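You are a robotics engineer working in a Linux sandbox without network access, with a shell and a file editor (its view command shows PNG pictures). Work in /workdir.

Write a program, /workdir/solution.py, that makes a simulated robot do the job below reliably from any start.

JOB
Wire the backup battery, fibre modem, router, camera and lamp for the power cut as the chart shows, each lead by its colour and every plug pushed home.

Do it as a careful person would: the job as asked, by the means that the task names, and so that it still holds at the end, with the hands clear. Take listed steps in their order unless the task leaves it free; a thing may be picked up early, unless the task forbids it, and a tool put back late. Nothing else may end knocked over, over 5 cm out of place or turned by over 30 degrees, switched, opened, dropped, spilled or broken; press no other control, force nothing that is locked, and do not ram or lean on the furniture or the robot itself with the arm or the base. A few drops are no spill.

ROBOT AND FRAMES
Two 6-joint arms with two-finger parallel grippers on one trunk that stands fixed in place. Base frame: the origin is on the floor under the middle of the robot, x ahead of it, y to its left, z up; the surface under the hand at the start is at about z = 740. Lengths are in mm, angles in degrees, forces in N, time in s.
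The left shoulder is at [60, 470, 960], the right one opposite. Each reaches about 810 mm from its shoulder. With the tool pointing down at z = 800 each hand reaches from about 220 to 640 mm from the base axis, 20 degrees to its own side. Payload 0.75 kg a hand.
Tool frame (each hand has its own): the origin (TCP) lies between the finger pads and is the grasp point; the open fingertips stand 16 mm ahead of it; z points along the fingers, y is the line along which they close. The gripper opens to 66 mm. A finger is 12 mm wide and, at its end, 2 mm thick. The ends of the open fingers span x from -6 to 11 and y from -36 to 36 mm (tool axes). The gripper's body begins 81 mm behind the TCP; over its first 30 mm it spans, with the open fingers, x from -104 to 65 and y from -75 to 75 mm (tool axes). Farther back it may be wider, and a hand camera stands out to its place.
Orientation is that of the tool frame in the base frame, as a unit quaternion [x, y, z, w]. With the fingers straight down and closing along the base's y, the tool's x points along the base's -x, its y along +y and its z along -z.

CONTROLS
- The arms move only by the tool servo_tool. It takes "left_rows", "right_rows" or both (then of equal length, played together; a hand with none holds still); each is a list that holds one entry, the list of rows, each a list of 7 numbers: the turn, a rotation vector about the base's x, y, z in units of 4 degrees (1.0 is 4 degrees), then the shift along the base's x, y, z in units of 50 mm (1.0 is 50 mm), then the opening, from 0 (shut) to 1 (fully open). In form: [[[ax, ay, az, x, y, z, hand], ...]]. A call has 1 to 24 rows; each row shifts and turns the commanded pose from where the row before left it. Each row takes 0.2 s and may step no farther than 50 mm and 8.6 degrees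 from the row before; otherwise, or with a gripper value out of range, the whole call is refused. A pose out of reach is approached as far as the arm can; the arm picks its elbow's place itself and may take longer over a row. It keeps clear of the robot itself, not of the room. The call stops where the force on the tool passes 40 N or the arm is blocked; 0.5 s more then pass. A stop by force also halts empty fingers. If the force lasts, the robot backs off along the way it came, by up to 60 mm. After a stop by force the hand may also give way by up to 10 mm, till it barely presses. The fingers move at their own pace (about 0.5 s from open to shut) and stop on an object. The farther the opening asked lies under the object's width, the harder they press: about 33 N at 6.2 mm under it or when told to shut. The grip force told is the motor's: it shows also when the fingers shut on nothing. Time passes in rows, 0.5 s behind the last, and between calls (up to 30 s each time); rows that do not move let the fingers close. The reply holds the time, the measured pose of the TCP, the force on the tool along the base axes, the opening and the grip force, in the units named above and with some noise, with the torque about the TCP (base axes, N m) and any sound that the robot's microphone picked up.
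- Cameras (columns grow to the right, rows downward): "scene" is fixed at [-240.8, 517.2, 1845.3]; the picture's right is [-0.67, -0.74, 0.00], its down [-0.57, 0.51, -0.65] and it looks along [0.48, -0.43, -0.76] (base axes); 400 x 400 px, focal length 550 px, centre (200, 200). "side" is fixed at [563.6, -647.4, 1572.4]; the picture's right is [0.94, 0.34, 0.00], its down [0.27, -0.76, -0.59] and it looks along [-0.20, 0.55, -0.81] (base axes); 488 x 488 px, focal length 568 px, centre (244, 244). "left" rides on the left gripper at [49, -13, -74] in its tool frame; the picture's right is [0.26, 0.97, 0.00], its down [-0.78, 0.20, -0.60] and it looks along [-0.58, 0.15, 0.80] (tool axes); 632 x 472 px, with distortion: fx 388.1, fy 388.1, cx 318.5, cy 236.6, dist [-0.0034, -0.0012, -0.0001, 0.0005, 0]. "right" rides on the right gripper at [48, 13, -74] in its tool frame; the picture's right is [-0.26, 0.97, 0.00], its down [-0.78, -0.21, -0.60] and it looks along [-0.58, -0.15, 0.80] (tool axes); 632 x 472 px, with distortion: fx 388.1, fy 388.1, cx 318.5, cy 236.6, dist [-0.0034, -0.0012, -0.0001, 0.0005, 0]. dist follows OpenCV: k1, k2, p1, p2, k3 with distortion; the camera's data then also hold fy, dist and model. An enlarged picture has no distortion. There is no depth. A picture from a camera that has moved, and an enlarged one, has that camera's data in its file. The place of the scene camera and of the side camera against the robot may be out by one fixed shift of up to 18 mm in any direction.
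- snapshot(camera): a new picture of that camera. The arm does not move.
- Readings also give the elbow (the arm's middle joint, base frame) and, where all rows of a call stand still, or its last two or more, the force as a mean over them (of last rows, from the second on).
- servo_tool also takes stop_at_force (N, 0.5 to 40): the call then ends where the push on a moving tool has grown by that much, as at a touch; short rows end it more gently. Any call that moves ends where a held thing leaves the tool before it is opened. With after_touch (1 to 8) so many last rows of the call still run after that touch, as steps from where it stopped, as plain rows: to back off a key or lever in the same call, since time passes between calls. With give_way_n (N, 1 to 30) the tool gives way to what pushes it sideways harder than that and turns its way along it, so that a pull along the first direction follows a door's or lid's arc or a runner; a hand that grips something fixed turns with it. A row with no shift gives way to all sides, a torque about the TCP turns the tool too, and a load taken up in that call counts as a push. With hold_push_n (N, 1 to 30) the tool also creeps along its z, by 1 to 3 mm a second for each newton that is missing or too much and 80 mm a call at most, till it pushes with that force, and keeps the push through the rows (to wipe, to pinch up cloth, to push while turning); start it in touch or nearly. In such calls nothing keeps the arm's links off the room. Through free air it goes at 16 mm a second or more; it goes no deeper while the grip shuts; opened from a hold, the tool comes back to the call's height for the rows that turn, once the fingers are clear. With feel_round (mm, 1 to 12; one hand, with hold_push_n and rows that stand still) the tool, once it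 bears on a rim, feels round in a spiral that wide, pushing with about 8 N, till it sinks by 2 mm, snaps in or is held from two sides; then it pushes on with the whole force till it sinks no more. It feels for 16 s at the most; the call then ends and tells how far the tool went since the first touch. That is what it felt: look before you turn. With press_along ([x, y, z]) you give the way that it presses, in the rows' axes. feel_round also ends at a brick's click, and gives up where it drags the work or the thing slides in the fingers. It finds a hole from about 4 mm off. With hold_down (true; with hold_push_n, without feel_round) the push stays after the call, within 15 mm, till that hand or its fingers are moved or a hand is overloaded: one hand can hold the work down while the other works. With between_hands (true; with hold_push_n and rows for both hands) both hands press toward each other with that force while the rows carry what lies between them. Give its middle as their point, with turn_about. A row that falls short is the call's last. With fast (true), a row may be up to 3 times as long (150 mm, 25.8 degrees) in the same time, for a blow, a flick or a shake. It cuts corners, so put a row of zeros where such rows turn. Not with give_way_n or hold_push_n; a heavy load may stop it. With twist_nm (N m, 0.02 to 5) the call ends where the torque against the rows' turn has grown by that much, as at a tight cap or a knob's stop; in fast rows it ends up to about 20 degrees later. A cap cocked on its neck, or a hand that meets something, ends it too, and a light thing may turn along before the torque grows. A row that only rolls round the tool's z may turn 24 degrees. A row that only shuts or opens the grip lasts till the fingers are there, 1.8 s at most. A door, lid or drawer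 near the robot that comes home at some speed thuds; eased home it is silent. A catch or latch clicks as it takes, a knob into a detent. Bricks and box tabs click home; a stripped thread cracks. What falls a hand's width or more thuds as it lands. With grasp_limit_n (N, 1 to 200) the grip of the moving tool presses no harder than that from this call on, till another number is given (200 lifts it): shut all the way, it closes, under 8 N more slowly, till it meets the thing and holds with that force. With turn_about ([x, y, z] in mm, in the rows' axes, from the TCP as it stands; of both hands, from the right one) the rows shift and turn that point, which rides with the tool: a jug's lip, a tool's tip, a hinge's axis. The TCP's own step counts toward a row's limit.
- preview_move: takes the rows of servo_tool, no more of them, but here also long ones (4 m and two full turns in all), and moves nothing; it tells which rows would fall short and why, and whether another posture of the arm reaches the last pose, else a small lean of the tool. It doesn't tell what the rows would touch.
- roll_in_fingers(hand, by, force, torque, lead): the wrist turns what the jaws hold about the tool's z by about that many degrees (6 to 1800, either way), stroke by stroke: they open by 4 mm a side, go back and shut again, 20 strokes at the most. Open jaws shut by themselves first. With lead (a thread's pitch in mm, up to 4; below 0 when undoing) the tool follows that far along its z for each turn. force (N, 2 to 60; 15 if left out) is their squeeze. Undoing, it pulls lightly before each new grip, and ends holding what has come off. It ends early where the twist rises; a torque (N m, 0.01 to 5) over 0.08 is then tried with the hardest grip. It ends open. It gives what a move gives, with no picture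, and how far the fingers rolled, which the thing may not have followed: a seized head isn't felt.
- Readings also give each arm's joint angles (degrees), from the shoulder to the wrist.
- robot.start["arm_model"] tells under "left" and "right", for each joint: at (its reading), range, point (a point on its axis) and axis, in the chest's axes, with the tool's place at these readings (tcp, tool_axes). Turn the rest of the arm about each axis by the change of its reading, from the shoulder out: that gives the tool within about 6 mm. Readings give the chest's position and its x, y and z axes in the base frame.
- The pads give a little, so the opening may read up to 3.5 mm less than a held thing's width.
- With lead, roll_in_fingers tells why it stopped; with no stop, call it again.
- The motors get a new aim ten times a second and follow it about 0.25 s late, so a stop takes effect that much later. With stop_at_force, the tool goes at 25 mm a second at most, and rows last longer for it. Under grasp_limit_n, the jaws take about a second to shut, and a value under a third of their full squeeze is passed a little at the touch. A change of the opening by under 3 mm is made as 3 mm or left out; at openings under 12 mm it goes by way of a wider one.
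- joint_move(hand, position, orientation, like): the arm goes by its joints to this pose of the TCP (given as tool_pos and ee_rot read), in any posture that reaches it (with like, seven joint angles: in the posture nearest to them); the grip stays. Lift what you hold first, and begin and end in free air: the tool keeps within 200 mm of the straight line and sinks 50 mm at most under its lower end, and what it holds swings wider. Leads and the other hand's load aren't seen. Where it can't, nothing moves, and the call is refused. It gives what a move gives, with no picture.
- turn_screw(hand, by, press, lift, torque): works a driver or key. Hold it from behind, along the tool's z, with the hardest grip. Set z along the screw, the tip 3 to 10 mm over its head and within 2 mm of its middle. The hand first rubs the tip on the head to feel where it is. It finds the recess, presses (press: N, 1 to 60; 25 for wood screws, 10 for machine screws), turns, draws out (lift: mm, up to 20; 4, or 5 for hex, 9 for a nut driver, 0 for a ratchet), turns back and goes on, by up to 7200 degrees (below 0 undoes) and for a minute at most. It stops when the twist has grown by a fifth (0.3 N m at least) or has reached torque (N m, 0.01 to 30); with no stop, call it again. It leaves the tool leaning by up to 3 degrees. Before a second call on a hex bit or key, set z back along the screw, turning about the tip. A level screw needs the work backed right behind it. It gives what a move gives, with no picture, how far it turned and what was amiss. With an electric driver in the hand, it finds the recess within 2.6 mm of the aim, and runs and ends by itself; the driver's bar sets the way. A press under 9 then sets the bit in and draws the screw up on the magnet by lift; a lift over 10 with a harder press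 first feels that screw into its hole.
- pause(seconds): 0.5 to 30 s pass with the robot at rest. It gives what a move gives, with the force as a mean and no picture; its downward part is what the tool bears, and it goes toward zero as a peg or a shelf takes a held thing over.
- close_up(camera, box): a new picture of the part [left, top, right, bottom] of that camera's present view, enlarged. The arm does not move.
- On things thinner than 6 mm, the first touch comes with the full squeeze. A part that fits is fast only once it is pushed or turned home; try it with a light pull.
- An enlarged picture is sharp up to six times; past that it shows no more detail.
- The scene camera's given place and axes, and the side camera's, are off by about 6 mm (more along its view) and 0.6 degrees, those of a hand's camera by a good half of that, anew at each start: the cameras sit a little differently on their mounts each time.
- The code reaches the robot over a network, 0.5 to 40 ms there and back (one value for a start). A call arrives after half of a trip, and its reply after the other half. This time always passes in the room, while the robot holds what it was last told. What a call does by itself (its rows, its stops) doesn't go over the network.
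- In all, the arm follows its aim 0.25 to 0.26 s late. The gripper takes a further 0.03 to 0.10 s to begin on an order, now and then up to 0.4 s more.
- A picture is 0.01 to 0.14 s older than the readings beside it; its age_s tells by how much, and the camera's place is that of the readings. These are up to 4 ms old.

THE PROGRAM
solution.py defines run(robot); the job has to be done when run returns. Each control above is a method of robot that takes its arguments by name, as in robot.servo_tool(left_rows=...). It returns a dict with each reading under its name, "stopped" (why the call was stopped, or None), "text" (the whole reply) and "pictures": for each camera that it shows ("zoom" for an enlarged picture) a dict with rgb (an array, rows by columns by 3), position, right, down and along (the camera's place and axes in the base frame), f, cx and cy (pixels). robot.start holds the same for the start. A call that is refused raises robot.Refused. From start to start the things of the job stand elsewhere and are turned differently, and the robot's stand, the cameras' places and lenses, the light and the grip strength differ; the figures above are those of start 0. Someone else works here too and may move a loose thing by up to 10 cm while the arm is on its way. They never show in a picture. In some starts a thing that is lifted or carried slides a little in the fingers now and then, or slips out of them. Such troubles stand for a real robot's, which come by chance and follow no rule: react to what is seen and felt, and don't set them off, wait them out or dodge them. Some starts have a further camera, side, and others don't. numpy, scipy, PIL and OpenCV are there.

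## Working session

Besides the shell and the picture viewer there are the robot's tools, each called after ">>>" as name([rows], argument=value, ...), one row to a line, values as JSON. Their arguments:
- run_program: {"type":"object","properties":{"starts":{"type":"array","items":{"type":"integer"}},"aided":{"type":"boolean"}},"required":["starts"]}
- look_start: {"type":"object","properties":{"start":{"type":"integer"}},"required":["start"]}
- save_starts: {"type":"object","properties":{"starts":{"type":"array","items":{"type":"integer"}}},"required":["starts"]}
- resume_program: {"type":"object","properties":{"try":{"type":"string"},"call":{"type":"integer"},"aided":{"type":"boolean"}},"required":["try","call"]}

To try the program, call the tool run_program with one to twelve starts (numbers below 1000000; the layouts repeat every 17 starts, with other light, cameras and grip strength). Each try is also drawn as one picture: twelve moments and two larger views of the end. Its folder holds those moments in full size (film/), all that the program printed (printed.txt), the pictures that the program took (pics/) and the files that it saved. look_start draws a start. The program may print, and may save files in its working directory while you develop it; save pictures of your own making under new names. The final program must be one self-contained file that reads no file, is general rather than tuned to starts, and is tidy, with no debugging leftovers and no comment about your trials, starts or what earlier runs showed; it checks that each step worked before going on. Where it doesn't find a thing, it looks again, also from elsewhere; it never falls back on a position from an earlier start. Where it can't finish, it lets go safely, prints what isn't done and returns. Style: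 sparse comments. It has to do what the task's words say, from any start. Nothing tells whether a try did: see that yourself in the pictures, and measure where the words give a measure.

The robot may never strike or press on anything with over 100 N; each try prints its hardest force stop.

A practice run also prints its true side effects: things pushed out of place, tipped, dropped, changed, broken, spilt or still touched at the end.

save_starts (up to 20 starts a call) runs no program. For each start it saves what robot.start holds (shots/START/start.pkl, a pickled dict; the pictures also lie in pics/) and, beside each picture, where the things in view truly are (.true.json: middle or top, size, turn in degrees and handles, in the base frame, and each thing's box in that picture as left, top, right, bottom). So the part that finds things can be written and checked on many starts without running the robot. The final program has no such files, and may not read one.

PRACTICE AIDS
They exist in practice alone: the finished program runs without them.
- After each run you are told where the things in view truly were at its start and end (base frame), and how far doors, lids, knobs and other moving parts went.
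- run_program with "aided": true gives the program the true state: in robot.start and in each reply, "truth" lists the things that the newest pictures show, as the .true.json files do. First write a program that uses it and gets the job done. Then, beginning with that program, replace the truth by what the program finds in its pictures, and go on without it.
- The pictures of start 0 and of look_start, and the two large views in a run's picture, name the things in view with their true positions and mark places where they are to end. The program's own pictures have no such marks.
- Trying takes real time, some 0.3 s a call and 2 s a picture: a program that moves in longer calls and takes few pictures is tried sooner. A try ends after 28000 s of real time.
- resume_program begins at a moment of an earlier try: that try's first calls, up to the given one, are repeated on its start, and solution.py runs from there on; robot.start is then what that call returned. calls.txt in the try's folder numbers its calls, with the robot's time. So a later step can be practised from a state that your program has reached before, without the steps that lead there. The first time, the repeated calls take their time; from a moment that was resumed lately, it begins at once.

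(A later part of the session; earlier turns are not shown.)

```bash
cd /workdir && cat src/e_table.py src/f_plan.py
```

```text
COLOURS = list(LEAD_LENGTHS)
UNSEEN, SHADED, BARE = -3, -2, -1
ROUNDING = 1.5
WOOD_TINT = np.float32([1, .58, .32])
ZONE = (-290, -3, -500, 470)


def disc(radius):
    return cv2.getStructuringElement(cv2.MORPH_ELLIPSE, (2 * radius + 1,) * 2)


def zone_grid(height):
    x, y = np.meshgrid(np.arange(ZONE[0], ZONE[1]), np.arange(ZONE[2], ZONE[3]), indexing='ij')
    return np.stack([x, y, np.full(x.shape, height)], -1).astype(float)


def colourfulness(rgb, colour, wood):
    """Above zero where a pixel is more like a lead of that colour than like wood of that brightness."""
    red, green, blue = np.moveaxis(np.log(rgb + 8.), -1, 0)
    light = red - np.log(wood + 8.)
    if colour == 'black':
        return np.minimum(-light - .6, np.minimum(.5 + red - green, .5 + red - blue))
    if colour == 'white':
        return np.minimum(np.minimum(blue - red + .5, light - .1), np.minimum(.2 + red - green, .25 + red - blue))
    if colour == 'yellow':
        return np.minimum(np.minimum(green - blue - .65, .29 - abs(red - green)), light + .1)
    if colour == 'red':
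        return np.minimum(red - green - 1, light + .4)
    return np.minimum(blue - red - .35, blue - green) if colour == 'blue' else np.minimum(green - red - .2, green - blue)


def label_table(view, board):
    """A picture as a map of the table at 1 mm a cell: the index of a lead's colour, BARE or UNSEEN."""
    grid = board.pose(zone_grid(5))
    rgb = view.sample(view.rgb, grid).astype(np.float32)
    free = 1 - view.finger_mask(1.5)
    for socket in board.filled:
        around = board.mouth(socket)(corners((-34, 0, -11, 11, -8, 8)))
        if view.camera.local(around)[:, 2].min() > 20:
            cv2.fillConvexPoly(free, cv2.convexHull(view.pixels(around).round().astype(np.int32)), 0)
    free[:2] = free[-2:] = free[:, :2] = free[:, -2:] = 0
    ray = grid - view.camera.p
    seen = (view.sample(free, grid) > 0) & (np.linalg.norm(ray, axis=-1) < 1.5 * -ray[..., 2])
    red = rgb[..., 0] + 8
    wooden, wood = (seen & like_wood(rgb)).astype(np.float32), np.full(red.shape, view.wood + 8, np.float32)
    for size in (30, 9):
        wooden *= red > .6 * wood
        wood = (cv2.GaussianBlur(red * wooden, (0, 0), size) + wood * .02) / (cv2.GaussianBlur(wooden, (0, 0), size) + .02)
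    scores = np.array([colourfulness(rgb, colour, wood - 8) for colour in COLOURS])
    labels = np.where(seen, np.where(scores.max(0) > 0, scores.argmax(0), BARE), UNSEEN).astype(np.int8)
    contrast, black = np.linalg.norm(rgb - wood[..., None] * WOOD_TINT, axis=-1), labels == COLOURS.index('black')
    for index in range(len(COLOURS)):
        own = labels == index
        labels[own & (contrast < .5 * cv2.dilate(contrast * own, disc(2)))] = BARE
    labels[black & (cv2.dilate(((labels >= 0) & ~black).astype(np.uint8), disc(4)) > 0)] = SHADED
    return labels


def plug_template(kind, yaw, radius):
    """Weights for a plug seen from above, about the middle of its body: positive on it, negative around it."""
    length, width, _ = KINDS[kind].body
    x, y = np.mgrid[-radius:radius + 1, -radius:radius + 1]
    along, across = np.moveaxis(np.stack([x, y], -1) @ heading(yaw)[:2, :2], -1, 0)
    behind = -along - length / 2
    body = (abs(along) < length / 2) & (abs(across) < width / 2 + .5)
    tail = (behind >= 0) & (behind < 16) & (abs(across) < np.where(behind < 10, 3, 2))
    around = (abs(across) < width / 2 + 7) & (along < length / 2 + 14) & (behind < 12) & ~body & ~tail
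    around &= (along < 0) | (abs(across) > KINDS[kind].tip[1] / 2 + 1) | (along > length / 2 + KINDS[kind].tip[0] + 1)
    ahead = (along > length / 2 + 2) & (along < length / 2 + 16) & (abs(across) < 3)
    flanks = body & (abs(across) > 3)
    return (.75 * flanks / flanks.sum() + .25 * tail / tail.sum() - around / around.sum() - .1 * ahead / ahead.sum()).astype(np.float32)


Plug = namedtuple('Plug', 'score colour kind pose')


def find_plugs(labels, colour, board, radius=30):
    """The plugs of one colour on a map, best first, as poses of their body's front face."""
    own = labels == COLOURS.index(colour)
    doubtful = (labels == UNSEEN) | (labels >= 0) | ((labels == SHADED) & (colour == 'black'))
    evidence = np.pad(np.where(own, 1, .3 * doubtful).astype(np.float32), radius + 8, constant_values=.3)
    thick = cv2.morphologyEx(own.astype(np.uint8), cv2.MORPH_OPEN, disc(3))
    fullness = cv2.blur(thick.astype(np.float32), (13, 13))
    kinds, found = {socket.kind for socket in SOCKETS if socket.colour == colour}, []
    templates = {(kind, yaw): plug_template(kind, yaw, radius) for kind in kinds for yaw in range(-180, 180, 6)}
    for _ in range(12):
        row, column = np.unravel_index(fullness.argmax(), fullness.shape)
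        if fullness[row, column] < .4:
            break
        cv2.circle(fullness, (int(column), int(row)), 14, 0, -1)
        patch = evidence[row:row + 2 * radius + 17, column:column + 2 * radius + 17]
        matches = {key: cv2.minMaxLoc(cv2.matchTemplate(patch, template, cv2.TM_CCORR)) for key, template in templates.items()}
        (kind, yaw), (_, score, _, (right, down)) = max(matches.items(), key=lambda match: match[1][1])
        length, _, height = KINDS[kind].body
        middle = Pose([row + down - 8 + ZONE[0], column + right - 8 + ZONE[2], height / 2], heading(yaw))
        found.append(Plug(score, colour, kind, board.pose @ middle.shifted(middle.R[:, 0] * length / 2)))
    found.sort(key=lambda plug: -plug.score)
    return [plug for k, plug in enumerate(found) if plug.score > .5 and all(apart(plug, other) for other in found[:k])]


def apart(one, other):
    offset = other.pose.local(one.pose([-11, 0, 0])) + [11, 0, 0]
    return abs(offset[0]) > 19 or abs(offset[1]) > 10


def plug_parts(kind):
    """The vertices of a plug's body and of its boot; x points along the plug from the body's front face."""
    (length, width, height), rounding = KINDS[kind].body, ROUNDING
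    angles = np.linspace(0, 2 * np.pi, 32, endpoint=False) + .01
    ring = np.c_[0 * angles, np.cos(angles), np.sin(angles)]
    core = ring * (width / 2 - rounding) if KINDS[kind].round else np.sign(ring) * [0, width / 2 - rounding, height / 2 - rounding]
    body = [core + rounding * np.cos(slope) * ring + [end + way * rounding * (np.sin(slope) - 1), 0, 0]
            for end, way in ((0, 1), (-length, -1)) for slope in np.radians([0, 30, 60, 90])]
    return np.vstack(body), np.vstack([ring * 3.5 - [length, 0, 0], ring * 2.5 - [length + 10, 0, 0]])


def outline(view, pose, kind):
    """Points on a plug's visible outline, in its own frame, and the outward directions there in the picture."""
    parts = plug_parts(kind)
    pixels = [view.pixels(pose(part)).astype(np.float32) for part in parts]
    scale, points, normals = view.lens.focal[0] / view.camera.local(pose.p)[2], [], []
    for k, part in enumerate(parts):
        order = cv2.convexHull(pixels[k], returnPoints=False)[:, 0]
        order = np.r_[order, order[0]]
        steps = np.diff(pixels[k][order], axis=0)
        way = np.r_[0, np.cumsum(np.linalg.norm(steps, axis=1))]
        stops = np.arange(0, way[-1], .7 * scale)
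        places = np.transpose([np.interp(stops, way, coordinate) for coordinate in part[order].T])
        tangents = steps[np.searchsorted(way, stops, 'right') - 1]
        other = cv2.convexHull(pixels[1 - k])
        free = np.array([cv2.pointPolygonTest(other, tuple(pixel), True) < -.8 * scale for pixel in view.pixels(pose(places))])
        free &= places[:, 0] > -KINDS[kind].body[0] - 9
        points.append(places[free])
        normals.append(tangents[free, ::-1] * [1, -1])
    normals = np.vstack(normals)
    return np.vstack(points), normals / np.linalg.norm(normals, axis=1, keepdims=True), scale


def find_edges(view, pose, colour, kind, reach):
    """Looks across a plug's outline, up to reach mm, for the place where its colour ends."""
    points, normals, scale = outline(view, pose, kind)
    pixels, step = view.pixels(pose(points)), max(.08, .4 / scale)
    side = int(max(.5, 2 / scale) / step)
    offsets = np.arange(-int(reach / step) - side, int(reach / step) + side + 1) * step
    lines = (pixels[:, None] + normals[:, None] * offsets[:, None] * scale).astype(np.float32)
    hidden = cv2.remap(view.finger_mask(.3, (1, -1) if colour == 'black' else (1,)), lines, None, cv2.INTER_NEAREST, borderValue=1)
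    profiles = cv2.remap(cv2.GaussianBlur(view.rgb.astype(np.float32), (0, 0), max(.7, .12 * scale)), lines, None, cv2.INTER_LINEAR)
    likeness = np.tanh(colourfulness(profiles, colour, view.wood) / .25)
    slope = np.linalg.norm(np.gradient(np.sqrt(profiles + 8), axis=1), axis=2)
    drop = likeness[:, :-2 * side] - likeness[:, 2 * side:]
    drop[likeness[:, :-2 * side] < -.3] = 0
    merit = np.clip(drop, 0, .8) * slope[:, side:-side] * (1 - .5 * (offsets[side:-side] / reach) ** 2)
    rows, best = np.arange(len(points)), merit.argmax(1) + side
    visible = hidden[:, len(offsets) // 2] == 0
    found = visible & (drop[rows, best - side] > .35) & (hidden[rows, best] == 0)
    before, peak, after = (slope[rows, best + k] for k in (-1, 0, 1))
    shift = offsets[best] + step * np.clip((before - after) / (2 * np.minimum(before + after - 2 * peak, -1e-6)), -1, 1)
    return points[found], normals[found] / scale, (pixels + normals * shift[:, None] * scale)[found], visible.sum()


def fit_plug(views, plug, spread, reaches=(4, 2.5, 1.5, .8)):
    """Fits a plug's outline in the pictures. Spread tells how well it is known beforehand (mm and degrees about its
    middle); the new score is the share of its outline that is seen in place."""
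    middle, change = Pose([-KINDS[plug.kind].body[0] / 2, 0, 0], np.eye(3)), np.zeros(6)

    def moved(change):
        return plug.pose @ middle.varied(change) @ middle.inverse()

    def gaps(change):
        pose = moved(change)
        return [((view.pixels(pose(points)) - places) * normals).sum(1) for view, (points, normals, places, _) in zip(views, edges)]

    def misses(change):
        errors = np.concatenate(gaps(change)) / (.2 * reach)
        return np.r_[.5 * errors / np.sqrt(1 + errors ** 2), change / spread]

    for reach in reaches:
        edges = [find_edges(view, moved(change), plug.colour, plug.kind, reach) for view in views]
        change = least_squares(misses, change, x_scale=spread, xtol=1e-3, ftol=1e-4).x
    score = min((abs(gap) < .45).sum() / max(edge[3], 20) for gap, edge in zip(gaps(change), edges))
    show_fit(views, plug._replace(score=score, pose=moved(change)), change, edges)  #D
    return plug._replace(score=score, pose=moved(change))


# back: from the plug's front to the fingertips; rise: their height over its underside; flip: 180 to face the cable
Hold = namedtuple('Hold', 'back pitch roll rise flip play')
Plan = namedtuple('Plan', 'cost arm plug hold socket spot')
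FINGERTIP = np.array([3.5, 0, 16])
GATE = np.array([-75., 0, 20])
FIRM_HOLDS = [Hold(back, pitch, roll, .7, 0, play) for back in (12, 9, 16) for pitch in (25, 20, 30, 15, 35, 40, 45)
              for roll in (0, -10, 10, -20, 20) for play in (6, 3)]
LOOSE_HOLDS = [Hold(back, pitch, roll, rise, flip, play) for back, rise in ((12, .7), (5, .7), (18, .7), (12, 4.3), (30, .3), (42, 0))
               for pitch in (10, -10, 30) for roll in (0, -15, 15, -30, 30) for flip in (0, 180) for play in (6, 3)]


def held_width(kind, hold):
    length, width, _ = KINDS[kind].body
    return width if hold.back < length + 3 else 6 if hold.back < length + 14 else 4


def opening_for(kind, hold):
    return held_width(kind, hold) + 2 * hold.play


def grasp_pose(plug, hold):
    """The tool's pose for a hold on a plug that lies on the table."""
    forward, height = plug.pose.R[:, 0], KINDS[plug.kind].body[2]
    slope = np.degrees(np.arcsin(forward[2])) * (hold.back < 25) * (-1 if hold.flip else 1)
    axes = hand_axes(plug.pose.yaw + hold.flip, hold.pitch + slope, hold.roll)
    above = hold.rise + 5 * abs(axes[2, 0]) + opening_for(plug.kind, hold) / 2 * abs(axes[2, 1])
    return Pose(plug.pose([-hold.back, 0, 0]) + UP * (above - height / 2) - axes @ FINGERTIP, axes)


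def nominal_in_hand(kind, hold):
    """A plug's pose in the tool's frame once the fingers have squared it."""
    plug = Plug(1, None, kind, Pose(np.zeros(3), np.eye(3)))
    return grasp_pose(plug, hold._replace(roll=0)).inverse()


def backed_off(tool, distance):
    return tool.shifted(-tool.R[:, 2] * distance)


class Planner:
    """Chooses the next plug, the arm and the hold, and where to lay a plug that cannot go straight to its socket."""

    def __init__(self, board, labels, setbacks):
        self.board, self.labels, self.setbacks, self.known = board, labels, setbacks, {}

    def cells(self, points):
        index = (self.board.pose.local(points)[..., :2] - ZONE[0::2]).round().astype(int)
        inside = ((index >= 0) & (index < self.labels.shape)).all(-1)
        index = np.clip(index, 0, np.array(self.labels.shape) - 1)
        return np.where(inside, self.labels[index[..., 0], index[..., 1]], UNSEEN)

    def patch(self, pose, along, across):
        x, y = np.meshgrid(np.arange(*along), np.r_[np.arange(*across), -np.arange(*across)], indexing='ij')
        return self.cells(pose(np.stack([x, y, 0 * x], -1)))

    def clutter(self, plug, hold):
        """The area of other cables that the fingers would land on or pinch."""
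        half, own = held_width(plug.kind, hold) / 2, COLOURS.index(plug.colour)
        along = -hold.back - 6, -hold.back + 7
        middle, beside = self.patch(plug.pose, along, (.5, half + 3)), self.patch(plug.pose, along, (half + 3, half + hold.play + 3.5))
        on_top = self.patch(plug.pose, along, (.5, half - 1))
        area = ((middle >= 0) & (middle != own)).sum() + (beside >= 0).sum()
        if hold.rise > 4:
            area = .15 * area + 2 * ((on_top >= 0) & (on_top != own)).sum()
        return area + (300 if (on_top == own).mean() < .25 else 0)

    def strain(self, arm, tools, opening, needed=3.):
        """A cost for poses near the arm's limits or near an obstacle; infinite if there is no room."""
        slack = min(arm.slack(tool) for tool in tools)
        room = min(clearance(self.board, tool, opening) for tool in tools) if slack > 0 else 0
        return np.inf if slack <= 0 or room < needed else max(0, 12 - slack) + max(0, 7 - room)

    def plugging_strain(self, arm, socket, hold):
        key = arm.side, socket, hold.back, hold.pitch
            home = self.board.mouth(socket) @ nominal_in_hand(socket.kind, hold).inverse()
            ways = [home.shifted(self.board.pose.R @ step) for step in ((0, 0, 0), (-30, 0, 0), GATE)]
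            self.known[key] = self.strain(arm, ways, KINDS[socket.kind].body[1] + 6, 1.5)

    def picking_strain(self, arm, plug, hold):
        tool = grasp_pose(plug, hold)
        return self.strain(arm, [tool, backed_off(tool, 30), backed_off(tool, 30).shifted(UP * 30)], opening_for(plug.kind, hold))

    def penalty(self, socket, arm, hold):
        """A cost for doing again what has failed before."""
        return sum(10 * ((failed.arm, failed.hold.back) == (arm, hold.back)) + 6 * (failed.hold.pitch == hold.pitch)
                   for failed in self.setbacks if failed.socket == socket)

    def ranked(self, plug, socket, arms, holds, awkwardness):
        """Arms and holds with what they cost before the reach is checked, cheapest first."""
        clutter, options = {}, []
        for arm, hold in itertools.product(arms, holds):
            key = hold.back, hold.rise, hold.play
            if key not in clutter:
                clutter[key] = self.clutter(plug, hold)
            options.append((awkwardness(hold) + clutter[key] / 2 + self.penalty(socket, arm, hold), arm, hold))
        return sorted(options, key=lambda option: option[0])

    def direct(self, plug, socket, arms, limit=45.):
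        best = Plan(limit, None, plug, None, socket, None)
        for cost, arm, hold in self.ranked(plug, socket, arms, FIRM_HOLDS, lambda hold: abs(hold.back - 12) + abs(hold.pitch - 25) / 3
                                           + abs(hold.roll) / 2 + (6 - hold.play)):
            cost += self.plugging_strain(arm, socket, hold) if cost < best.cost else 0
            cost += self.picking_strain(arm, plug, hold) if cost < best.cost else 0
            if cost < best.cost:
                best = best._replace(cost=cost, arm=arm, hold=hold)
        return best if best.arm else None

    def spots(self, plug, socket):
        """Free places from which a plug can go straight to its socket, with a cost for each, cheapest first."""
        own, start, mouth = COLOURS.index(plug.colour), self.board.pose.inverse() @ plug.pose, self.board.mouth(socket)
        anchors = [self.board.mouth(other)([-35, 0, 0]) for other in self.board.filled if other.colour == plug.colour]
        places = []
        for x, y, yaw in itertools.product(range(-190, -60, 15), range(-400, 360, 20), range(-90, 91, 30)):
            spot = self.board.pose @ Pose([x, y, KINDS[plug.kind].body[2] / 2], heading(yaw))
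            moved = np.hypot(x - start.p[0], y - start.p[1])
            if 25 < moved < 420 and all(np.linalg.norm(spot([-35, 0, 0]) - anchor) < LEAD_LENGTHS[plug.colour] - 50 for anchor in anchors):
                cells = self.patch(spot, (-40, 20, 2), (1, 22, 2))
                turned = abs((yaw - start.yaw + 180) % 360 - 180)
                places.append((((cells >= 0) & (cells != own)).sum() / 3 + (cells == UNSEEN).mean() * 20 + moved / 25 + turned / 15
                               + np.linalg.norm(spot.p - mouth.p) / 50, spot))
        return sorted(places, key=lambda place: place[0])

    def convenient(self, plug, socket):
        """Whether some arm can pick a plug and plug it in with room to spare, even if it lands a little turned."""
        holds = [hold for hold in FIRM_HOLDS if hold.back == 12 and hold.roll == 0 and hold.play == 6]
        landings = [plug._replace(pose=plug.pose.varied(np.r_[0, 0, 0, 0, 0, yaw])) for yaw in (0, -15, 15)]
        return any(self.plugging_strain(arm, socket, hold) < 12 and all(self.picking_strain(arm, landed, hold) < 8 for landed in landings)
                   for arm in self.board.arms for hold in holds)

    def relay(self, plug, socket, arms):
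        """A plan to take a plug by any hold and lay it where it is easy to take."""
        options = []
        for cost, arm, hold in self.ranked(plug, socket, arms, LOOSE_HOLDS, lambda hold: abs(hold.back - 12) / 3 + abs(hold.pitch - 10) / 8
                                           + abs(hold.roll) / 4 + hold.rise * 2 + hold.flip / 30 + (6 - hold.play)):
            if sum(option[1] is arm for option in options) < 5:
                cost += self.picking_strain(arm, plug, hold)
                options += [(cost, arm, hold)] if cost < np.inf else []
        best = Plan(np.inf, None, plug, None, socket, None)
        options.sort(key=lambda option: option[0])
        for spot_cost, spot in self.spots(plug, socket) if options else []:
            if spot_cost + options[0][0] > best.cost:
                break
            laid = plug._replace(pose=spot)
            for cost, arm, hold in options:
                cost += spot_cost + (self.picking_strain(arm, laid, hold) if cost + spot_cost < best.cost else 0)
                if cost < best.cost:
                    if not self.convenient(laid, socket):
                        break
                    best = best._replace(cost=cost, arm=arm, hold=hold, spot=spot)
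        return best if best.arm else None

    def aside(self, plan):
        """A plan to lay down a held plug that did not get into its socket."""
        return plan._replace(spot=next((spot for _, spot in self.spots(plan.plug, plan.socket)
                                        if self.picking_strain(plan.arm, plan.plug._replace(pose=spot), plan.hold) < 8), plan.plug.pose))

    def regrip(self, plug, socket):
        """A plan to take hold of a plug that stands out of its socket."""
        options = [Plan(self.plugging_strain(arm, socket, hold) + abs(hold.pitch - 25) / 3 + self.penalty(socket, arm, hold),
                        arm, plug, hold, socket, None)
                   for arm in self.board.arms for hold in FIRM_HOLDS if (hold.back, hold.roll, hold.play) == (12, 0, 6)]
        return min(options, key=lambda plan: plan.cost)

    def pairs(self):
        """The plugs on the table with the sockets that they are meant for."""
        pairs = []
        for colour in COLOURS:
            sockets = [socket for socket in SOCKETS if socket.colour == colour and socket not in self.board.filled]
            plugs = find_plugs(self.labels, colour, self.board)[:len(sockets)] if sockets else []
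            if len({socket.kind for socket in sockets}) == 2:
                plugs.sort(key=lambda plug: -(self.patch(plug.pose, (-22, 0), (.5, 10)) == COLOURS.index(colour)).sum())
                sockets = sockets if len(plugs) == 2 else [socket for socket in sockets for plug in plugs if plug.kind == socket.kind]
            elif len(plugs) == len(sockets):
                plugs.sort(key=lambda plug: -plug.pose.p[1])
            else:
                sockets = sockets[::1 if plugs and plugs[0].pose.yaw > 0 else -1]
            pairs += [(plug._replace(kind=socket.kind), socket) for plug, socket in zip(plugs, sockets)]
        return pairs

    def next_plan(self):
        """Finishes a lead before the next, and takes leads near the board first, before others are laid over them."""
        pairs, begun = self.pairs(), {socket.colour for socket in self.board.filled}
        depth = {plug.colour: max(self.board.pose.local(other.pose.p)[0] for other, _ in pairs if other.colour == plug.colour)
                 for plug, _ in pairs}
        options = []
        for plug, socket in pairs:
            plan = self.direct(plug, socket, self.board.arms)
            order = (-100 * (plug.colour in begun) - depth[plug.colour] / 2 + (plan.cost if plan else 45) / 2
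                     + 30 * sum(failed.socket == socket for failed in self.setbacks) + 100 * max(0, .7 - plug.score))
            options.append((order, plug, socket, plan))
            print(f'   option {socket.device} {socket.label} {plug.colour} {plug.score:.2f}', self.board.pose.local(plug.pose.p)[:2], round(plug.pose.yaw), round(order), plan and (round(plan.cost), plan.arm.side, tuple(plan.hold)))  #D
        for _, plug, socket, plan in sorted(options, key=lambda option: option[0]):
            plan = plan or self.relay(plug, socket, self.board.arms)
            if plan:
                return plan
        return None
```

```bash
cd /workdir && cat src/g_job.py
```

```text
HELD_SPREAD = np.array([1.2, .4, .7, 1.5, 3, 1.5])
SURVEY_SHIFTS = [(0, 0), (45, 65), (-60, -45), (20, -30), (-30, 30)]
PUSH_FORCES = [1.5, 3, 5, 7, 9, *range(12, 35, 2)]
HOME_GAP = 1.5


class Job:
    def __init__(self, robot):
        self.robot = robot
        self.arms = [Arm(robot, side) for side in ('left', 'right')]
        self.board, self.active = Board(self.arms), self.arms[1]
        self.labels, self.setbacks, self.unchecked = None, [], []
        self.plan, self.engaged = None, False

    def travel(self, arm, goal, margin=12., step=35.):
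        """Moves through free air, by a detour up and away from the board if the straight way is not clear."""
        def room(tool):
            return clearance(self.board, tool, max(arm.opening, arm.width), arm.load)

        self.use(arm)
        start = arm.tool()
        margin, lowest = min(margin, room(start) - 2, room(goal) - 2), min(start.p[2], goal.p[2]) - 12
        for back, up in ((0, 0), (40, 10), (0, 50), (80, 30), (50, 90), (-40, 50), (110, 70), (0, 140), (90, 160)):
            aside = self.board.pose.R @ [-back, 0, up]
            detour = [pose.shifted(aside) for pose in (start, goal) if back + up and arm.slack(pose.shifted(aside)) > 0]
            path = arm.route(detour + [goal], step)
            if all(tool.p[2] > lowest and room(tool) > margin for tool in map(arm.tool, path)):
                return arm.follow(path)
        raise Trouble(f'no clear way for the {arm.side} arm')

    def park(self, arm):
        arm.opening, rest = FULL_OPENING, Pose([300, 350 * arm.sign, NOMINAL_TABLE + 240], hand_axes(0, 0))
        if self.board.pose is None:
            arm.move(rest)
        else:
            self.travel(arm, rest)

    def use(self, arm):
        if self.active is not arm:
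            self.park(self.active)
            self.active = arm

    def find_board(self, arm):
        self.use(arm)
        for y, x, pitch in ((150, 270, 15), (80, 270, 15), (220, 270, 15), (120, 330, 15), (20, 250, 12), (150, 230, 5)):
            arm.move(Pose([x, y * arm.sign, NOMINAL_TABLE + 165], hand_axes(-10 * arm.sign, pitch)))
            view = arm.look()
            if self.board.find(view):
                return view
        raise Trouble(f'the {arm.side} camera does not find the devices')

    def calibration_poses(self, arm, count):
        """Safe poses that look at the sockets, with joint angles as different as can be."""
        random, poses = np.random.default_rng(0), []
        for y, distance, yaw, pitch, roll in random.uniform((-60, 140, -55, -10, -35), (300, 260, 55, 40, 35), (900, 5)):
            axes = self.board.pose.R @ hand_axes(yaw, pitch, roll)
            pose = arm.aim(self.board.pose([0, y * arm.sign, SOCKET_HEIGHT]), distance, axes, 6)
            sight = self.board.pose.R.T @ pose.R @ arm.mount.R[:, 2]
            if (sight[0] > .6 and sight[2] < -.25 and pose.p[1] * arm.sign > -60 and pose.p[0] > 230 and arm.slack(pose) > 8
                    and pose(hand_points(FULL_OPENING))[:, 2].min() > NOMINAL_TABLE + 50 and clearance(self.board, pose, FULL_OPENING) > 35):
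                poses.append(pose)
        angles = np.array([arm.solve(pose) for pose in poses]) * [1.5, 2, 1.5, .7, 1.5, .7]
        chosen = [np.linalg.norm(angles - angles.mean(0), axis=1).argmin()]
        while len(chosen) < count:
            chosen.append(np.linalg.norm(angles[:, None] - angles[chosen], axis=2).min(1).argmax())
        order = [chosen.pop(0)]
        while chosen:
            order.append(chosen.pop(np.linalg.norm(angles[chosen] - angles[order[-1]], axis=1).argmin()))
        return [poses[k] for k in order]

    def calibrate(self, arm):
        views = [self.find_board(arm)]
        for pose in self.calibration_poses(arm, 14):
            self.travel(arm, pose, 25)
            views.append(arm.look())
            self.board.observe(views[-1], 16)
            self.board.adjust()
        for view in views:
            view.update()
            self.board.observe(view, 4)
        self.board.adjust()
        print('rms', np.sqrt(np.mean(self.board.fit.fun[:-52] ** 2)) * .5, len(self.board.sightings), self.board.state)  #D

    def viewpoint(self, target, distance, arms, yaw=0., pitch=-20.):
        """The arm and pose nearest to a wish from which the camera looks down on a target."""
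        options = [(abs(turned) / 10 + abs(raised) / 5 + abs(rolled) / 4 + farther * 30 + 2 * (arm is not self.active), arm,
                    arm.aim(target, distance * (1 + farther), hand_axes(yaw + turned, pitch + raised, rolled)))
                   for turned in (0, -15, 15, -30, 30, -50, 50, -90, 90) for raised in (0, 10, 20, 32) for rolled in (0, -15, 15)
                   for farther in (0, .25) for arm in arms]
        best = np.inf, None, None
        for cost, arm, pose in sorted(options, key=lambda option: option[0]):
            if cost >= best[0]:
                break
            slack = arm.slack(pose)
            if (slack > 2 and cost + max(0, 12 - slack) < best[0] and clearance(self.board, pose, FULL_OPENING) > 12
                    and pose(hand_points(FULL_OPENING))[:, 2].min() > self.board.pose.p[2] + 55):
                best = cost + max(0, 12 - slack), arm, pose
        return best[1:] if best[1] else None

    def look_from(self, station, points=None):
        """Takes a picture from a viewpoint, enlarged to the points if there are any."""
        if station is None:
            raise Trouble('a place cannot be looked at')
        arm, pose = station
        self.use(arm)
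        arm.opening = FULL_OPENING
        self.travel(arm, pose, step=42)
        return arm.look() if points is None else arm.zoom(points)

    def survey(self, shift):
        """Maps the table in front of the board."""
        stations = [self.viewpoint(self.board.pose([shift[0] - 125, y + shift[1], 0]), 270, self.arms) for y in range(-410, 401, 135)]
        stations = sorted(filter(None, stations), key=lambda station: abs(station[1].p[1]) if station[0] is self.active else 2000 - abs(station[1].p[1]))
        grid = self.board.pose(zone_grid(0))
        self.labels, nearest = np.full(grid.shape[:2], UNSEEN, np.int8), np.full(grid.shape[:2], np.inf)
        for station in stations:
            view = self.look_from(station)
            labels, distance = label_table(view, self.board), np.linalg.norm(grid - view.camera.p, axis=-1)
            better = (labels != UNSEEN) & (distance < nearest)
            self.labels[better], nearest[better] = labels[better], distance[better]
        show_map(self)  #D

    def planner(self):
        return Planner(self.board, self.labels, self.setbacks)

    def inspect(self, plan):
        """Looks at a plug from close above. Returns the picture and a plan that is based on it."""
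        arm, plug = plan.arm, plan.plug
        station = self.viewpoint(plug.pose([-12, 0, 0]), 160, [arm], plug.pose.yaw + plan.hold.flip)
        view = self.look_from(station, plug.pose(corners((-58, 32, -35, 35, 0, 0))))
        labels = label_table(view, self.board)
        self.labels = np.where(labels == UNSEEN, self.labels, labels)
        near = [found for found in find_plugs(labels, plug.colour, self.board) if np.linalg.norm(found.pose.p - plug.pose.p) < 30]
        if not near:
            raise Trouble(f'the {plug.colour} plug is no longer where it was')
        plug = fit_plug([view], near[0]._replace(kind=plug.kind), np.array([3, 3, 1.5, 2, 3, 8]))
        plan = self.planner().direct(plug, plan.socket, [arm], 55) or self.planner().relay(plug, plan.socket, [arm])
        if plan is None:
            raise Trouble(f'there is no room to take the {plug.colour} plug')
        return view, plan

    def close_look(self, arm, plug):
        length = KINDS[plug.kind].body[0]
        return arm.zoom(plug.pose(corners((-length - 14, 12, -13, 13, -10, 10))))

    def close_on(self, plan):
        """Goes down round a plug and shuts. Returns the plug's pose in the tool's frame."""
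        arm, plug, tool = plan.arm, plan.plug, grasp_pose(plan.plug, plan.hold)
        self.engaged = True
        arm.move(backed_off(tool, 21))
        arm.glide(FINGERTIP, tool(FINGERTIP), tool.R[:, 2], (15, 10, 6, 3.5, 1.5, 0))
        print('   at grasp', tool.local(arm.tool()(FINGERTIP)) - FINGERTIP, np.degrees(turn_between(tool.R, arm.tool().R)))  #D
        arm.grip(0)
        width = held_width(plug.kind, plan.hold)
        print('   grip', arm.width, width)  #D
        if not max(width - 3.6, 1.2) < arm.width < width + 1.5:
            raise Trouble(f'the fingers did not shut on the {plug.colour} plug alone')
        lying = arm.tool().inverse() @ plug.pose
        forward, across = unit(lying.R[:, 0] * [1, 0, 1]), np.array([0, np.sign(lying.R[1, 1]), 0])
        in_hand = Pose(lying.p * [1, 0, 1], np.transpose([forward, across, np.cross(forward, across)]))
        arm.load = in_hand(corners((0, KINDS[plug.kind].tip[0], -6, 6, -4, 4)))
        return in_hand

    def pick(self, plan, above):
        arm, plug, hold = plan.arm, plan.plug, plan.hold
        arm.opening = opening_for(plug.kind, hold)
        self.travel(arm, backed_off(grasp_pose(plug, hold), 30))
        plug = fit_plug([above, self.close_look(arm, plug)], plug, np.array([2, 2, 2, 4, 5, 4]))
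        if plug.score < .2:
            raise Trouble(f'the {plug.colour} plug is not where it was')
        in_hand = self.close_on(plan._replace(plug=plug))
        print('   plug at', self.board.pose.local(plug.pose.p), 'in hand', in_hand.p)  #D
        raised = backed_off(arm.tool(), 30)
        arm.move(raised, raised.shifted(UP * 30), step=15)
        return in_hand

    def let_go(self, arm):
        arm.grip(max(arm.opening, arm.width + 14))
        arm.load, self.engaged, tool = np.zeros((0, 3)), False, arm.tool()
        for away in (backed_off(tool, 38), backed_off(tool, 25), tool.shifted(UP * 30)):
            if arm.slack(away) > 0:
                return arm.move(away, step=14)

    def lay_down(self, plan):
        arm, tool = plan.arm, grasp_pose(plan.plug._replace(pose=plan.spot), plan.hold)
        self.travel(arm, backed_off(tool, 30).shifted(UP * 30), step=25)
        arm.move(backed_off(tool, 21), step=15)
        arm.glide(FINGERTIP, tool(FINGERTIP), tool.R[:, 2], (13, 7, 3, .5))
        self.let_go(arm)

    def free_hand(self):
        """After a failed step, lays down what is carried and takes the fingers clear."""
        arm = self.active
        depth, _, height = self.board.pose.local(arm.tool()(FINGERTIP))
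        if self.engaged and len(arm.load) and arm.width > 1.2 and depth < -35 and height > 12:
            try:
                self.lay_down(self.planner().aside(self.plan))
            except Trouble as trouble:
                print(trouble)
        if self.engaged:
            self.let_go(arm)

    def line_up(self, plan, in_hand):
        """Brings a held plug before its socket and measures both. Returns the socket's pose and the plug's in the hand."""
        arm, mouth = plan.arm, self.board.mouth(plan.socket)
        gate = (mouth @ in_hand.inverse()).shifted(mouth.R @ (GATE - [0, 17 * arm.sign, 0]))
        self.travel(arm, gate, step=25)
        held = plan.plug._replace(pose=arm.tool() @ in_hand)
        view = arm.zoom(np.vstack([held.pose(corners((-36, 10, -12, 12, -9, 9))), mouth(corners((0, 0, -14, 14, -10, 12)))]))
        held = fit_plug([view], held, HELD_SPREAD, (3, 2, 1.2, .8))
        in_hand = view.tool.inverse() @ held.pose
        if held.score < .2 or arm.width < 5 or clearance(self.board, mouth @ in_hand.inverse(), arm.width) < -1:
            raise Trouble(f'the {held.colour} plug has slipped')
        place = match_socket(view, plan.socket, mouth, 3)
        print('   socket', None if place is None else mouth.local(place), arm.width)  #D
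        return mouth if place is None else Pose(place, mouth.R), in_hand

    def approach(self, plan, mouth, in_hand):
        """Steers a held plug's tip into the socket's mouth. Returns by how much the command leads the joints in free air."""
        arm, length, axis = plan.arm, KINDS[plan.socket.kind].tip[0], mouth.R[:, 0]
        tip, home = in_hand([length, 0, 0]), mouth @ in_hand.inverse()
        for _ in range(3):
            arm.move(home.shifted(-axis * (length + 45)), step=20)
            arm.move(home.shifted(-axis * (length + 22)), step=10)
            error = arm.glide(tip, mouth.p, axis, (15, 10, 7, 4.8, 3.2, 1.7))
            print('   settled', error, mouth.local(arm.tool()(tip)), np.degrees(turn_between(home.R, arm.tool().R)))  #D
            if error < .9:
                break
        lead = arm.command - arm.q
        arm.glide(tip, mouth.p, axis, (0, -1.5, -3))
        return lead

    def push_home(self, plan, mouth, in_hand, lead):
        """Pushes harder and harder till the plug snaps in, then eases off. Tells whether it went all the way."""
        arm, length, axis = plan.arm, KINDS[plan.socket.kind].tip[0], mouth.R[:, 0]
        tip, home = in_hand([length, 0, 0]), mouth @ in_hand.inverse()

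        def gap():
            return -mouth.local(arm.tool()(in_hand.p))[0]

        def press(force, ahead=1., capped=True):
            command = arm.joints_for(home.shifted(axis * (ahead - gap()))) + lead + arm.bend(tip, axis, force, capped)
            arm.send([(arm.command + command) / 2, command, command] if capped else [command, arm.command])
            print('   push', force, mouth.local(arm.tool()(tip)) - [length, 0, 0], np.degrees(turn_between(home.R, arm.tool().R)), arm.force, arm.width)  #D

        on_rim = False
        try:
            for force in PUSH_FORCES:
                press(force)
                on_rim = force >= 12 and gap() > length - 1.2
                if arm.heard_snap or on_rim or gap() < -3 or np.linalg.norm(arm.force) > 35:
                    break
            if not (arm.heard_snap or on_rim or gap() < HOME_GAP):
                press(force + 12, capped=False)
        except Trouble as trouble:
            print(trouble)
        snapped = arm.heard_snap
        press(0, 0)
        return snapped or gap() < HOME_GAP

    def plug_in(self, plan, in_hand):
        for _ in range(2):
            mouth, in_hand = self.line_up(plan, in_hand)
            checkpoint(self, plan=plan, mouth=mouth, in_hand=in_hand)  #D
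            self.unchecked += [plan.socket] * (plan.socket not in self.unchecked)
            if self.push_home(plan, mouth, in_hand, self.approach(plan, mouth, in_hand)):
                self.board.filled.add(plan.socket)
                return self.let_go(plan.arm)
            self.draw_back(plan.arm)
        raise Trouble(f'the {plan.plug.colour} plug does not go in')

    def draw_back(self, arm):
        arm.move(arm.tool().shifted(self.board.pose.R[:, 0] * -45), step=6)

    def reseat(self, plug, socket):
        """Takes hold of a plug that is only part way in and pushes it on."""
        self.plan = plan = self.planner().regrip(plug, socket)
        arm = plan.arm
        self.use(arm)
        self.board.filled.discard(socket)
        arm.opening = opening_for(plug.kind, plan.hold)
        self.travel(arm, backed_off(grasp_pose(plug, plan.hold), 35))
        in_hand = self.close_on(plan)
        if not self.push_home(plan, self.board.mouth(socket), in_hand, arm.sag):
            self.draw_back(arm)
            return self.plug_in(plan, in_hand)
        self.board.filled.add(socket)
        self.let_go(arm)

    def plug_at(self, socket):
        """The plug in a socket as seen from above, or None if there is none."""
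        mouth = self.board.mouth(socket)
        for yaw, pitch in ((0, -10), (30, 0), (-30, 0)):
            station = self.viewpoint(mouth([-12, 0, 0]), 150, self.arms, yaw, pitch)
            view = self.look_from(station, mouth(corners((-42, 12, -13, 13, -10, 10))))
            plug = fit_plug([view], Plug(0, socket.colour, socket.kind, mouth), np.array([6, .5, .4, 1, 1, 1]), (5, 3, 1.5, .8))
            if plug.score > .35:
                return plug
        return None

    def check(self, socket):
        """Looks whether a socket's plug is home, and pushes it on if it stands out."""
        plug = self.plug_at(socket)
        print('   gap', plug and -self.board.mouth(socket).local(plug.pose.p)[0], socket.device, socket.label)  #D
        if plug and self.board.mouth(socket).local(plug.pose.p)[0] < -HOME_GAP:
            return self.reseat(plug, socket)
        (self.board.filled.add if plug else self.board.filled.discard)(socket)
        self.unchecked.remove(socket)

    def carry_out(self, plan):
        self.plan = plan
        above, plan = self.inspect(plan)
        self.plan = plan
        print('PLAN', self.robot.calls, plan.socket, round(plan.cost), plan.arm.side, tuple(plan.hold), plan.spot and self.board.pose.local(plan.spot.p))  #D
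        in_hand = self.pick(plan, above)
        if plan.spot is None:
            return self.plug_in(plan, in_hand)
        self.lay_down(plan)

    def wire(self):
        """Works till every plug is home and has been looked at once more, or no more headway is made."""
        fruitless, rechecked = 0, False
        for _ in range(100):
            try:
                self.free_hand()
                self.plan = None
                if self.unchecked:
                    self.check(self.unchecked[0])
                elif len(self.board.filled) == len(SOCKETS) or fruitless == 2:
                    if rechecked and fruitless != 2:
                        return
                    self.unchecked, rechecked, fruitless = SOCKETS[::self.active.sign], True, fruitless + (fruitless == 2)
                elif fruitless > len(SURVEY_SHIFTS):
                    return
                else:
                    self.survey(SURVEY_SHIFTS[fruitless % len(SURVEY_SHIFTS)])
                    checkpoint(self)  #D
                    plan = self.planner().next_plan()
                    fruitless, rechecked = 0 if plan else fruitless + 1, False
                    if plan:
                        self.carry_out(plan)
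            except (Trouble, self.robot.Refused) as trouble:
                print('TROUBLE', self.robot.calls, end=' ')  #D
                print(trouble)
                self.setbacks += [self.plan] if self.plan else []

    def finish(self):
        for step in (self.free_hand, lambda: self.park(self.active)):
            try:
                step()
            except (Trouble, self.robot.Refused) as trouble:
                print(trouble)
        for socket in SOCKETS:
            if socket not in self.board.filled or socket in self.unchecked:
                print(f'not done: the {socket.colour} plug for {socket.device} {socket.label}')


def run(robot):
    job = Job(robot)
    try:
        for arm in job.arms:
            job.calibrate(arm)
    except (Trouble, robot.Refused) as trouble:
        print(f'nothing is wired: {trouble}')
        return
    pickle.dump(dict(state=job.board.state, errors=[a.errors for a in job.arms]), open('cal.pkl', 'wb'))  #D
    job.wire()
    job.finish()
```

```bash
cd /workdir && cat dbg.py exp/full.py build.py sm.py gf.py gp.py off.py; ls runs | tail -20; ls
```

```text
import pickle, time, os, sys
np.set_printoptions(precision=2, suppress=True, linewidth=190)
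LOG = []


def note(arm, reply):
    extra = [l for l in reply['text'].split('\n') if not l.startswith(('left_', 'right_', 'chest', 'clock', 'stops so far')) and 'joints allow' not in l]
    if extra or reply['stopped']:
        print('  NOTE', getattr(arm.robot, 'calls', 0), reply['clock'], reply['stopped'], extra)
    LOG.append(('move', getattr(arm.robot, 'calls', 0), arm.side, arm.command.copy(), arm.q.copy(), arm.sag.copy(), arm.force.copy(), arm.width))


class Recorder:
    def __init__(self, robot):
        self.inner, self.start, self.calls, self.record, self.truth = robot, robot.start, 0, [], robot.start.get('truth')
        self.Refused = robot.Refused

    def __getattr__(self, name):
        if name.startswith('__') or name == 'inner':
        def call(**kw):
            self.calls += 1
            reply = getattr(self.inner, name)(**kw)
            light = dict(reply)
            if 'pictures' in light:
                light['pictures'] = {k: dict({a: b for a, b in v.items() if a != 'rgb'}, png=cv2.imencode('.png', np.ascontiguousarray(v['rgb']), [cv2.IMWRITE_PNG_COMPRESSION, 1])[1]) for k, v in reply['pictures'].items()}
            if reply.get('truth'):
                self.truth = reply['truth']
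            self.record.append((self.calls, name, kw, light))
            return reply
        return call

    def save(self):
        pickle.dump(dict(start=self.start, record=self.record, log=LOG), open('log.pkl', 'wb'))
        ims = [im for f in FITS for im in f]
        for k in range(0, len(ims), 16):
            page = (ims[k:k + 16] + [np.zeros_like(ims[0])] * 16)[:16]
            cv2.imwrite(f'fits{k // 16}.png', np.vstack([np.hstack(page[i:i + 4]) for i in range(0, 16, 4)]))


FITS = []


def show_fit(views, plug, change, edges):
    print(f'   fit {views[-1].call} {plug.colour} {plug.kind} {plug.score:.2f}', change)
    ims = []
    for v, e in zip(views, edges):
        pts, n, scale = outline(v, plug.pose, plug.kind); u = v.pixels(plug.pose(pts)); c = v.pixels(plug.pose([-13, 0, 0]))
        k = 7 / scale; M = np.array([[-k, 0, 160 + k * c[0]], [0, -k, 140 + k * c[1]]])
        im = cv2.warpAffine((255 * (v.rgb / 255.) ** .7).astype('u1')[..., ::-1].copy(), M, (320, 280), flags=cv2.INTER_LINEAR)
        for p in u @ M[:, :2].T + M[:, 2]: cv2.circle(im, tuple((p * 8).astype(int)), 5, (255, 0, 255), -1, cv2.LINE_AA, 3)
        for p in e[2] @ M[:, :2].T + M[:, 2]: cv2.circle(im, tuple((p * 8).astype(int)), 5, (255, 255, 0), -1, cv2.LINE_AA, 3)
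        cv2.putText(im, f'{v.call} {plug.kind} {plug.score:.2f}', (3, 14), 0, .5, (255, 255, 255)); ims.append(im)
    FITS.append(ims)


def checkpoint(job, **more):
    robot = job.robot
    views, job.board.sightings, fit = job.board.sightings, [], job.board.__dict__.pop('fit', None)
    job.__dict__.pop('views', None)
    state = dict(job={k: v for k, v in job.__dict__.items() if k not in ('robot', 'arms', 'board')}, state=job.board.state, more=more,
                 arms=[{k: v for k, v in a.__dict__.items() if k != 'robot'} for a in job.arms])
    job.board.sightings = views
    pickle.dump(flatten(state, job), open(f'ck{robot.calls}.pkl', 'wb')); print('CHECKPOINT', robot.calls)


def flatten(x, job):
    if isinstance(x, Pose): return ('@Pose', x.p, x.R)
    if isinstance(x, Arm): return ('@Arm', job.arms.index(x))
    if hasattr(x, '_fields'): return ('@' + type(x).__name__, *[flatten(v, job) for v in x])
    if isinstance(x, dict): return ('@dict', [(flatten(k, job), flatten(v, job)) for k, v in x.items()])
    if isinstance(x, set): return ('@set', [flatten(v, job) for v in x])
    if isinstance(x, (list, tuple)): return type(x)(flatten(v, job) for v in x)
    return x


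def unflatten(x, job):
    if isinstance(x, tuple) and x and isinstance(x[0], str) and x[0].startswith('@'):
        if x[0] == '@Arm': return job.arms[x[1]]
        if x[0] == '@dict': return {unflatten(k, job): unflatten(v, job) for k, v in x[1]}
        if x[0] == '@set': return {unflatten(v, job) for v in x[1]}
        return globals()[x[0][1:]](*[unflatten(v, job) for v in x[1:]])
    if isinstance(x, (list, tuple)): return type(x)(unflatten(v, job) for v in x)
    return x


def restore(robot, run, call):
    start = robot.start
    robot.start = pickle.load(open(f'/workdir/runs/{run}/log.pkl', 'rb'))['start']
    job = Job(robot); robot.calls = call
    state = unflatten(pickle.load(open(f'/workdir/runs/{run}/ck{call}.pkl', 'rb')), job)
    job.__dict__.update(state['job']); job.board.set_state(state['state'])
    for a, d in zip(job.arms, state['arms']): a.__dict__.update(d)
    return job, state['more']


PAL = np.array([(0, 255, 255), (0, 0, 255), (0, 0, 0), (255, 80, 0), (255, 255, 255), (0, 200, 0), (90, 90, 90), (40, 70, 110), (60, 100, 150)], 'u1')


def show_map(job):
    im = PAL[job.labels][::-1, ::-1].copy(); cv2.putText(im, str(job.robot.calls), (3, 280), 0, .6, (255, 255, 255))
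    cv2.imwrite(f'map{job.robot.calls:04d}.png', im)
plain_run = run


def run(robot):
    import traceback
    robot = Recorder(robot); t = time.time()
    sys.stdout = open('dbg.txt', 'w', buffering=1)
    try:
        plain_run(robot)
    except Exception:
        print(traceback.format_exc())
    finally:
        print('time', time.time() - t, robot.calls); robot.save(); sys.stdout.flush()


plain_calibrate = Job.calibrate


def calibrate_and_chart(job, arm):
    plain_calibrate(job, arm)
    if arm.side == 'left':
        job.travel(arm, Pose([300, 130, 930], hand_axes(-10, 25)))
        cv2.imwrite('chart.png', arm.zoom(job.board.pose([[150, -150, 130], [150, 150, 330], [150, 150, 130], [150, -150, 330]])).rgb[..., ::-1])


Job.calibrate = calibrate_and_chart
#!/usr/bin/env python3
# build.py final | dev [extra files]
import sys,glob,re
mode=sys.argv[1]
text=''.join(open(f).read() for f in sorted(glob.glob('/workdir/src/*.py')))
if mode=='final':
    text=''.join(l for l in text.splitlines(True) if not l.rstrip().endswith('#D'))
else:
    text+='\n\n'+open('/workdir/dbg.py').read()
    for f in sys.argv[2:]: text+='\n\n'+open(f).read()
open('/workdir/lib.py' if mode=='lib' else '/workdir/solution.py','w').write(text)
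import sys,re
# compact: one line per plan
for run in sys.argv[1:]:
    print('==',run); out=''; push=[]
    f=lambda l:[float(x) for x in re.findall(r'-?\d+\.?\d*(?:e-?\d+)?',l)]
    def fp():
        global push,out
        if push:
            P=[f(l) for l in push]; L=P[-2] if len(P)>1 else P[-1]
            out+=' F%d x%.1f'%(L[0],L[1]); push=[]
    def flush():
        global out
        fp()
        if out: print(out)
        out=''
    gaps=[]
    for l in open(f'runs/{run}/dbg.txt'):
        t=l.strip()
        if t.startswith('push'): push.append(l); continue
        if t.startswith('NOTE'):
            if 'heard' in l and 'snap' not in l: out+=' '+re.search(r'heard[^\']*',l).group(0)
            continue
        fp()
        if t.startswith('PLAN'):
            flush(); m=re.search(r"PLAN (\d+) Socket\(device='(\w+)', label='([\w ]+)'.*colour='(\w+)'\) (\d+) (\w+) \((.*?)\) (.*)",t)
            out=f'{m[1]} {m[2][:3]} {m[3]} {m[4][:3]} c{m[5]} {m[6][0]} '+m[7].replace(' ','').replace(',0.7,0,',';')+('' if m[8]=='None' else ' RELAY')
        elif t.startswith('TROUBLE'): out+=' !! '+t[8:90]; flush()
        elif t.startswith(('Trace','time','nothing','not done','the ','File','rms')) or 'Error' in t: flush(); print(t[:150])
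        elif t.startswith('fit'): out+=' '+t.split()[4][1:] if t.split()[4][0]=='0' else ' 1.'
        elif t.startswith('settled'): out+=' s%.1f'%f(t)[0]
        elif t.startswith('grip'): out+=' g%.1f'%f(t)[0]
        elif t.startswith('gap'): out+=' gap '+(t.split()[1] if 'None' in t else '%.1f'%f(t)[0])
    flush()
import sys,re,cv2,numpy as np
# gf.py run:call[,call..] ...  montage of fit pictures by call number
ims=[]
for a in sys.argv[1:]:
    run,calls=a.split(':'); calls=set(calls.split(',')); k=0; L=[l for l in open(f'runs/{run}/dbg.txt')]
    for i,l in enumerate(L):
        if l.startswith('   fit '):
            n=int(re.search(r'views(\d)',l)[1]) if 'views' in l else (2 if L[i-1].startswith('PLAN') else 1)
            if l.split()[1] in calls:
                print(run,l.strip())
                for j in range(k,k+n):
                    p=cv2.imread(f'runs/{run}/fits{j//16}.png'); r,c=divmod(j%16,4); ims.append(p[r*280:r*280+280,c*320:c*320+320])
            k+=n
while len(ims)%4: ims.append(ims[0]*0)
cv2.imwrite('v/a.png',np.vstack([np.hstack(ims[i:i+4]) for i in range(0,len(ims),4)]))
import sys,pickle,cv2,numpy as np
# gp.py run cols scale calls...   montage of the pictures of these calls (or a range a-b)
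run,cols,sc=sys.argv[1],int(sys.argv[2]),float(sys.argv[3])
L=pickle.load(open(f'runs/{run}/log.pkl','rb')); want=set()
for a in sys.argv[4:]:
    lo,hi=(a.split('-')*2)[:2]; want|=set(range(int(lo),int(hi)+1))
ims=[]
for n,name,kw,r in L['record']:
    if n in want and r.get('pictures'):
        for k,p in r['pictures'].items():
            im=cv2.imdecode(p['png'],1)[::-1,::-1,::-1]; im=(255*(im/255.)**.75).astype('u1')
            im=cv2.resize(im,(int(632*sc),int(472*sc)),interpolation=cv2.INTER_AREA); cv2.putText(im,f'{n} {kw["camera"]}',(4,14),0,.5,(0,255,255)); ims.append(im)
while len(ims)%cols: ims.append(ims[0]*0)
cv2.imwrite('v/a.png',np.vstack([np.hstack(ims[i:i+cols]) for i in range(0,len(ims),cols)]))
from lib import *
import lib
class FR:
    def __init__(s,st): s.start=st
def load(run,cal=True):
    """job and all views of a run by call number"""
    L=pickle.load(open(f'runs/{run}/log.pkl','rb')); job=Job(FR(L['start']))
    if cal:
        C=pickle.load(open(f'runs/{run}/cal.pkl','rb')); job.board.set_state(C['state'])
        for a,e in zip(job.arms,C['errors']): a.set_errors(e)
    V={}
    import glob
    files=sorted(f for f in glob.glob(f'runs/{run}/pics/*.png') if not os.path.basename(f).startswith('000'))
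    for n,name,kw,r in L['record']:
        if 'left_tool_pos' in r:
            for a in job.arms: a.read(r)
        if name in('snapshot','close_up') and kw['camera'] in('left','right'):
            a=job.arms[kw['camera']=='right']; key='zoom' if name=='close_up' else a.side
            p=dict(r['pictures'][key]); p['rgb']=cv2.imdecode(p['png'],1) if 'png' in p else cv2.imread(files.pop(0))[...,::-1]
            V[n]=View(a,p); V[n].call=n; V[n].width=a.width; V[n].truth=r.get('truth')
    return job,V,L
011_start1
011_start2
011_start3
011_start4
011_start5
011_start6
011_start7
011_start8
012_start0
012_start1
012_start8
013_start0
014_start8
015_start8
016_start8
017_start8
018_start10
018_start11
018_start12
018_start9
an1.py
an2.py
an3.py
an4.py
an5.py
ba.py
ba2.py
board1.pkl
board1.py
board2.py
build.py
cal1.py
cal_s0.pkl
dbg.py
exp
fv.py
gauge.pkl
gf.py
gp.py
gv.py
kin.py
lib.py
m.py
mkcal.py
montage.py
montage2.py
off.py
ov.py
pics
pl.py
pv.py
runs
shots
sight.pkl
sm.py
solution.py
src
src_old1
start0
t1.py
t10.py
t11.py
t12.py
t13.py
t14.py
t15.py
t16.py
t17.py
t2.py
t3.py
t4.py
t5.py
t6.py
t7.py
t8.py
t9.py
tr.py
v
```

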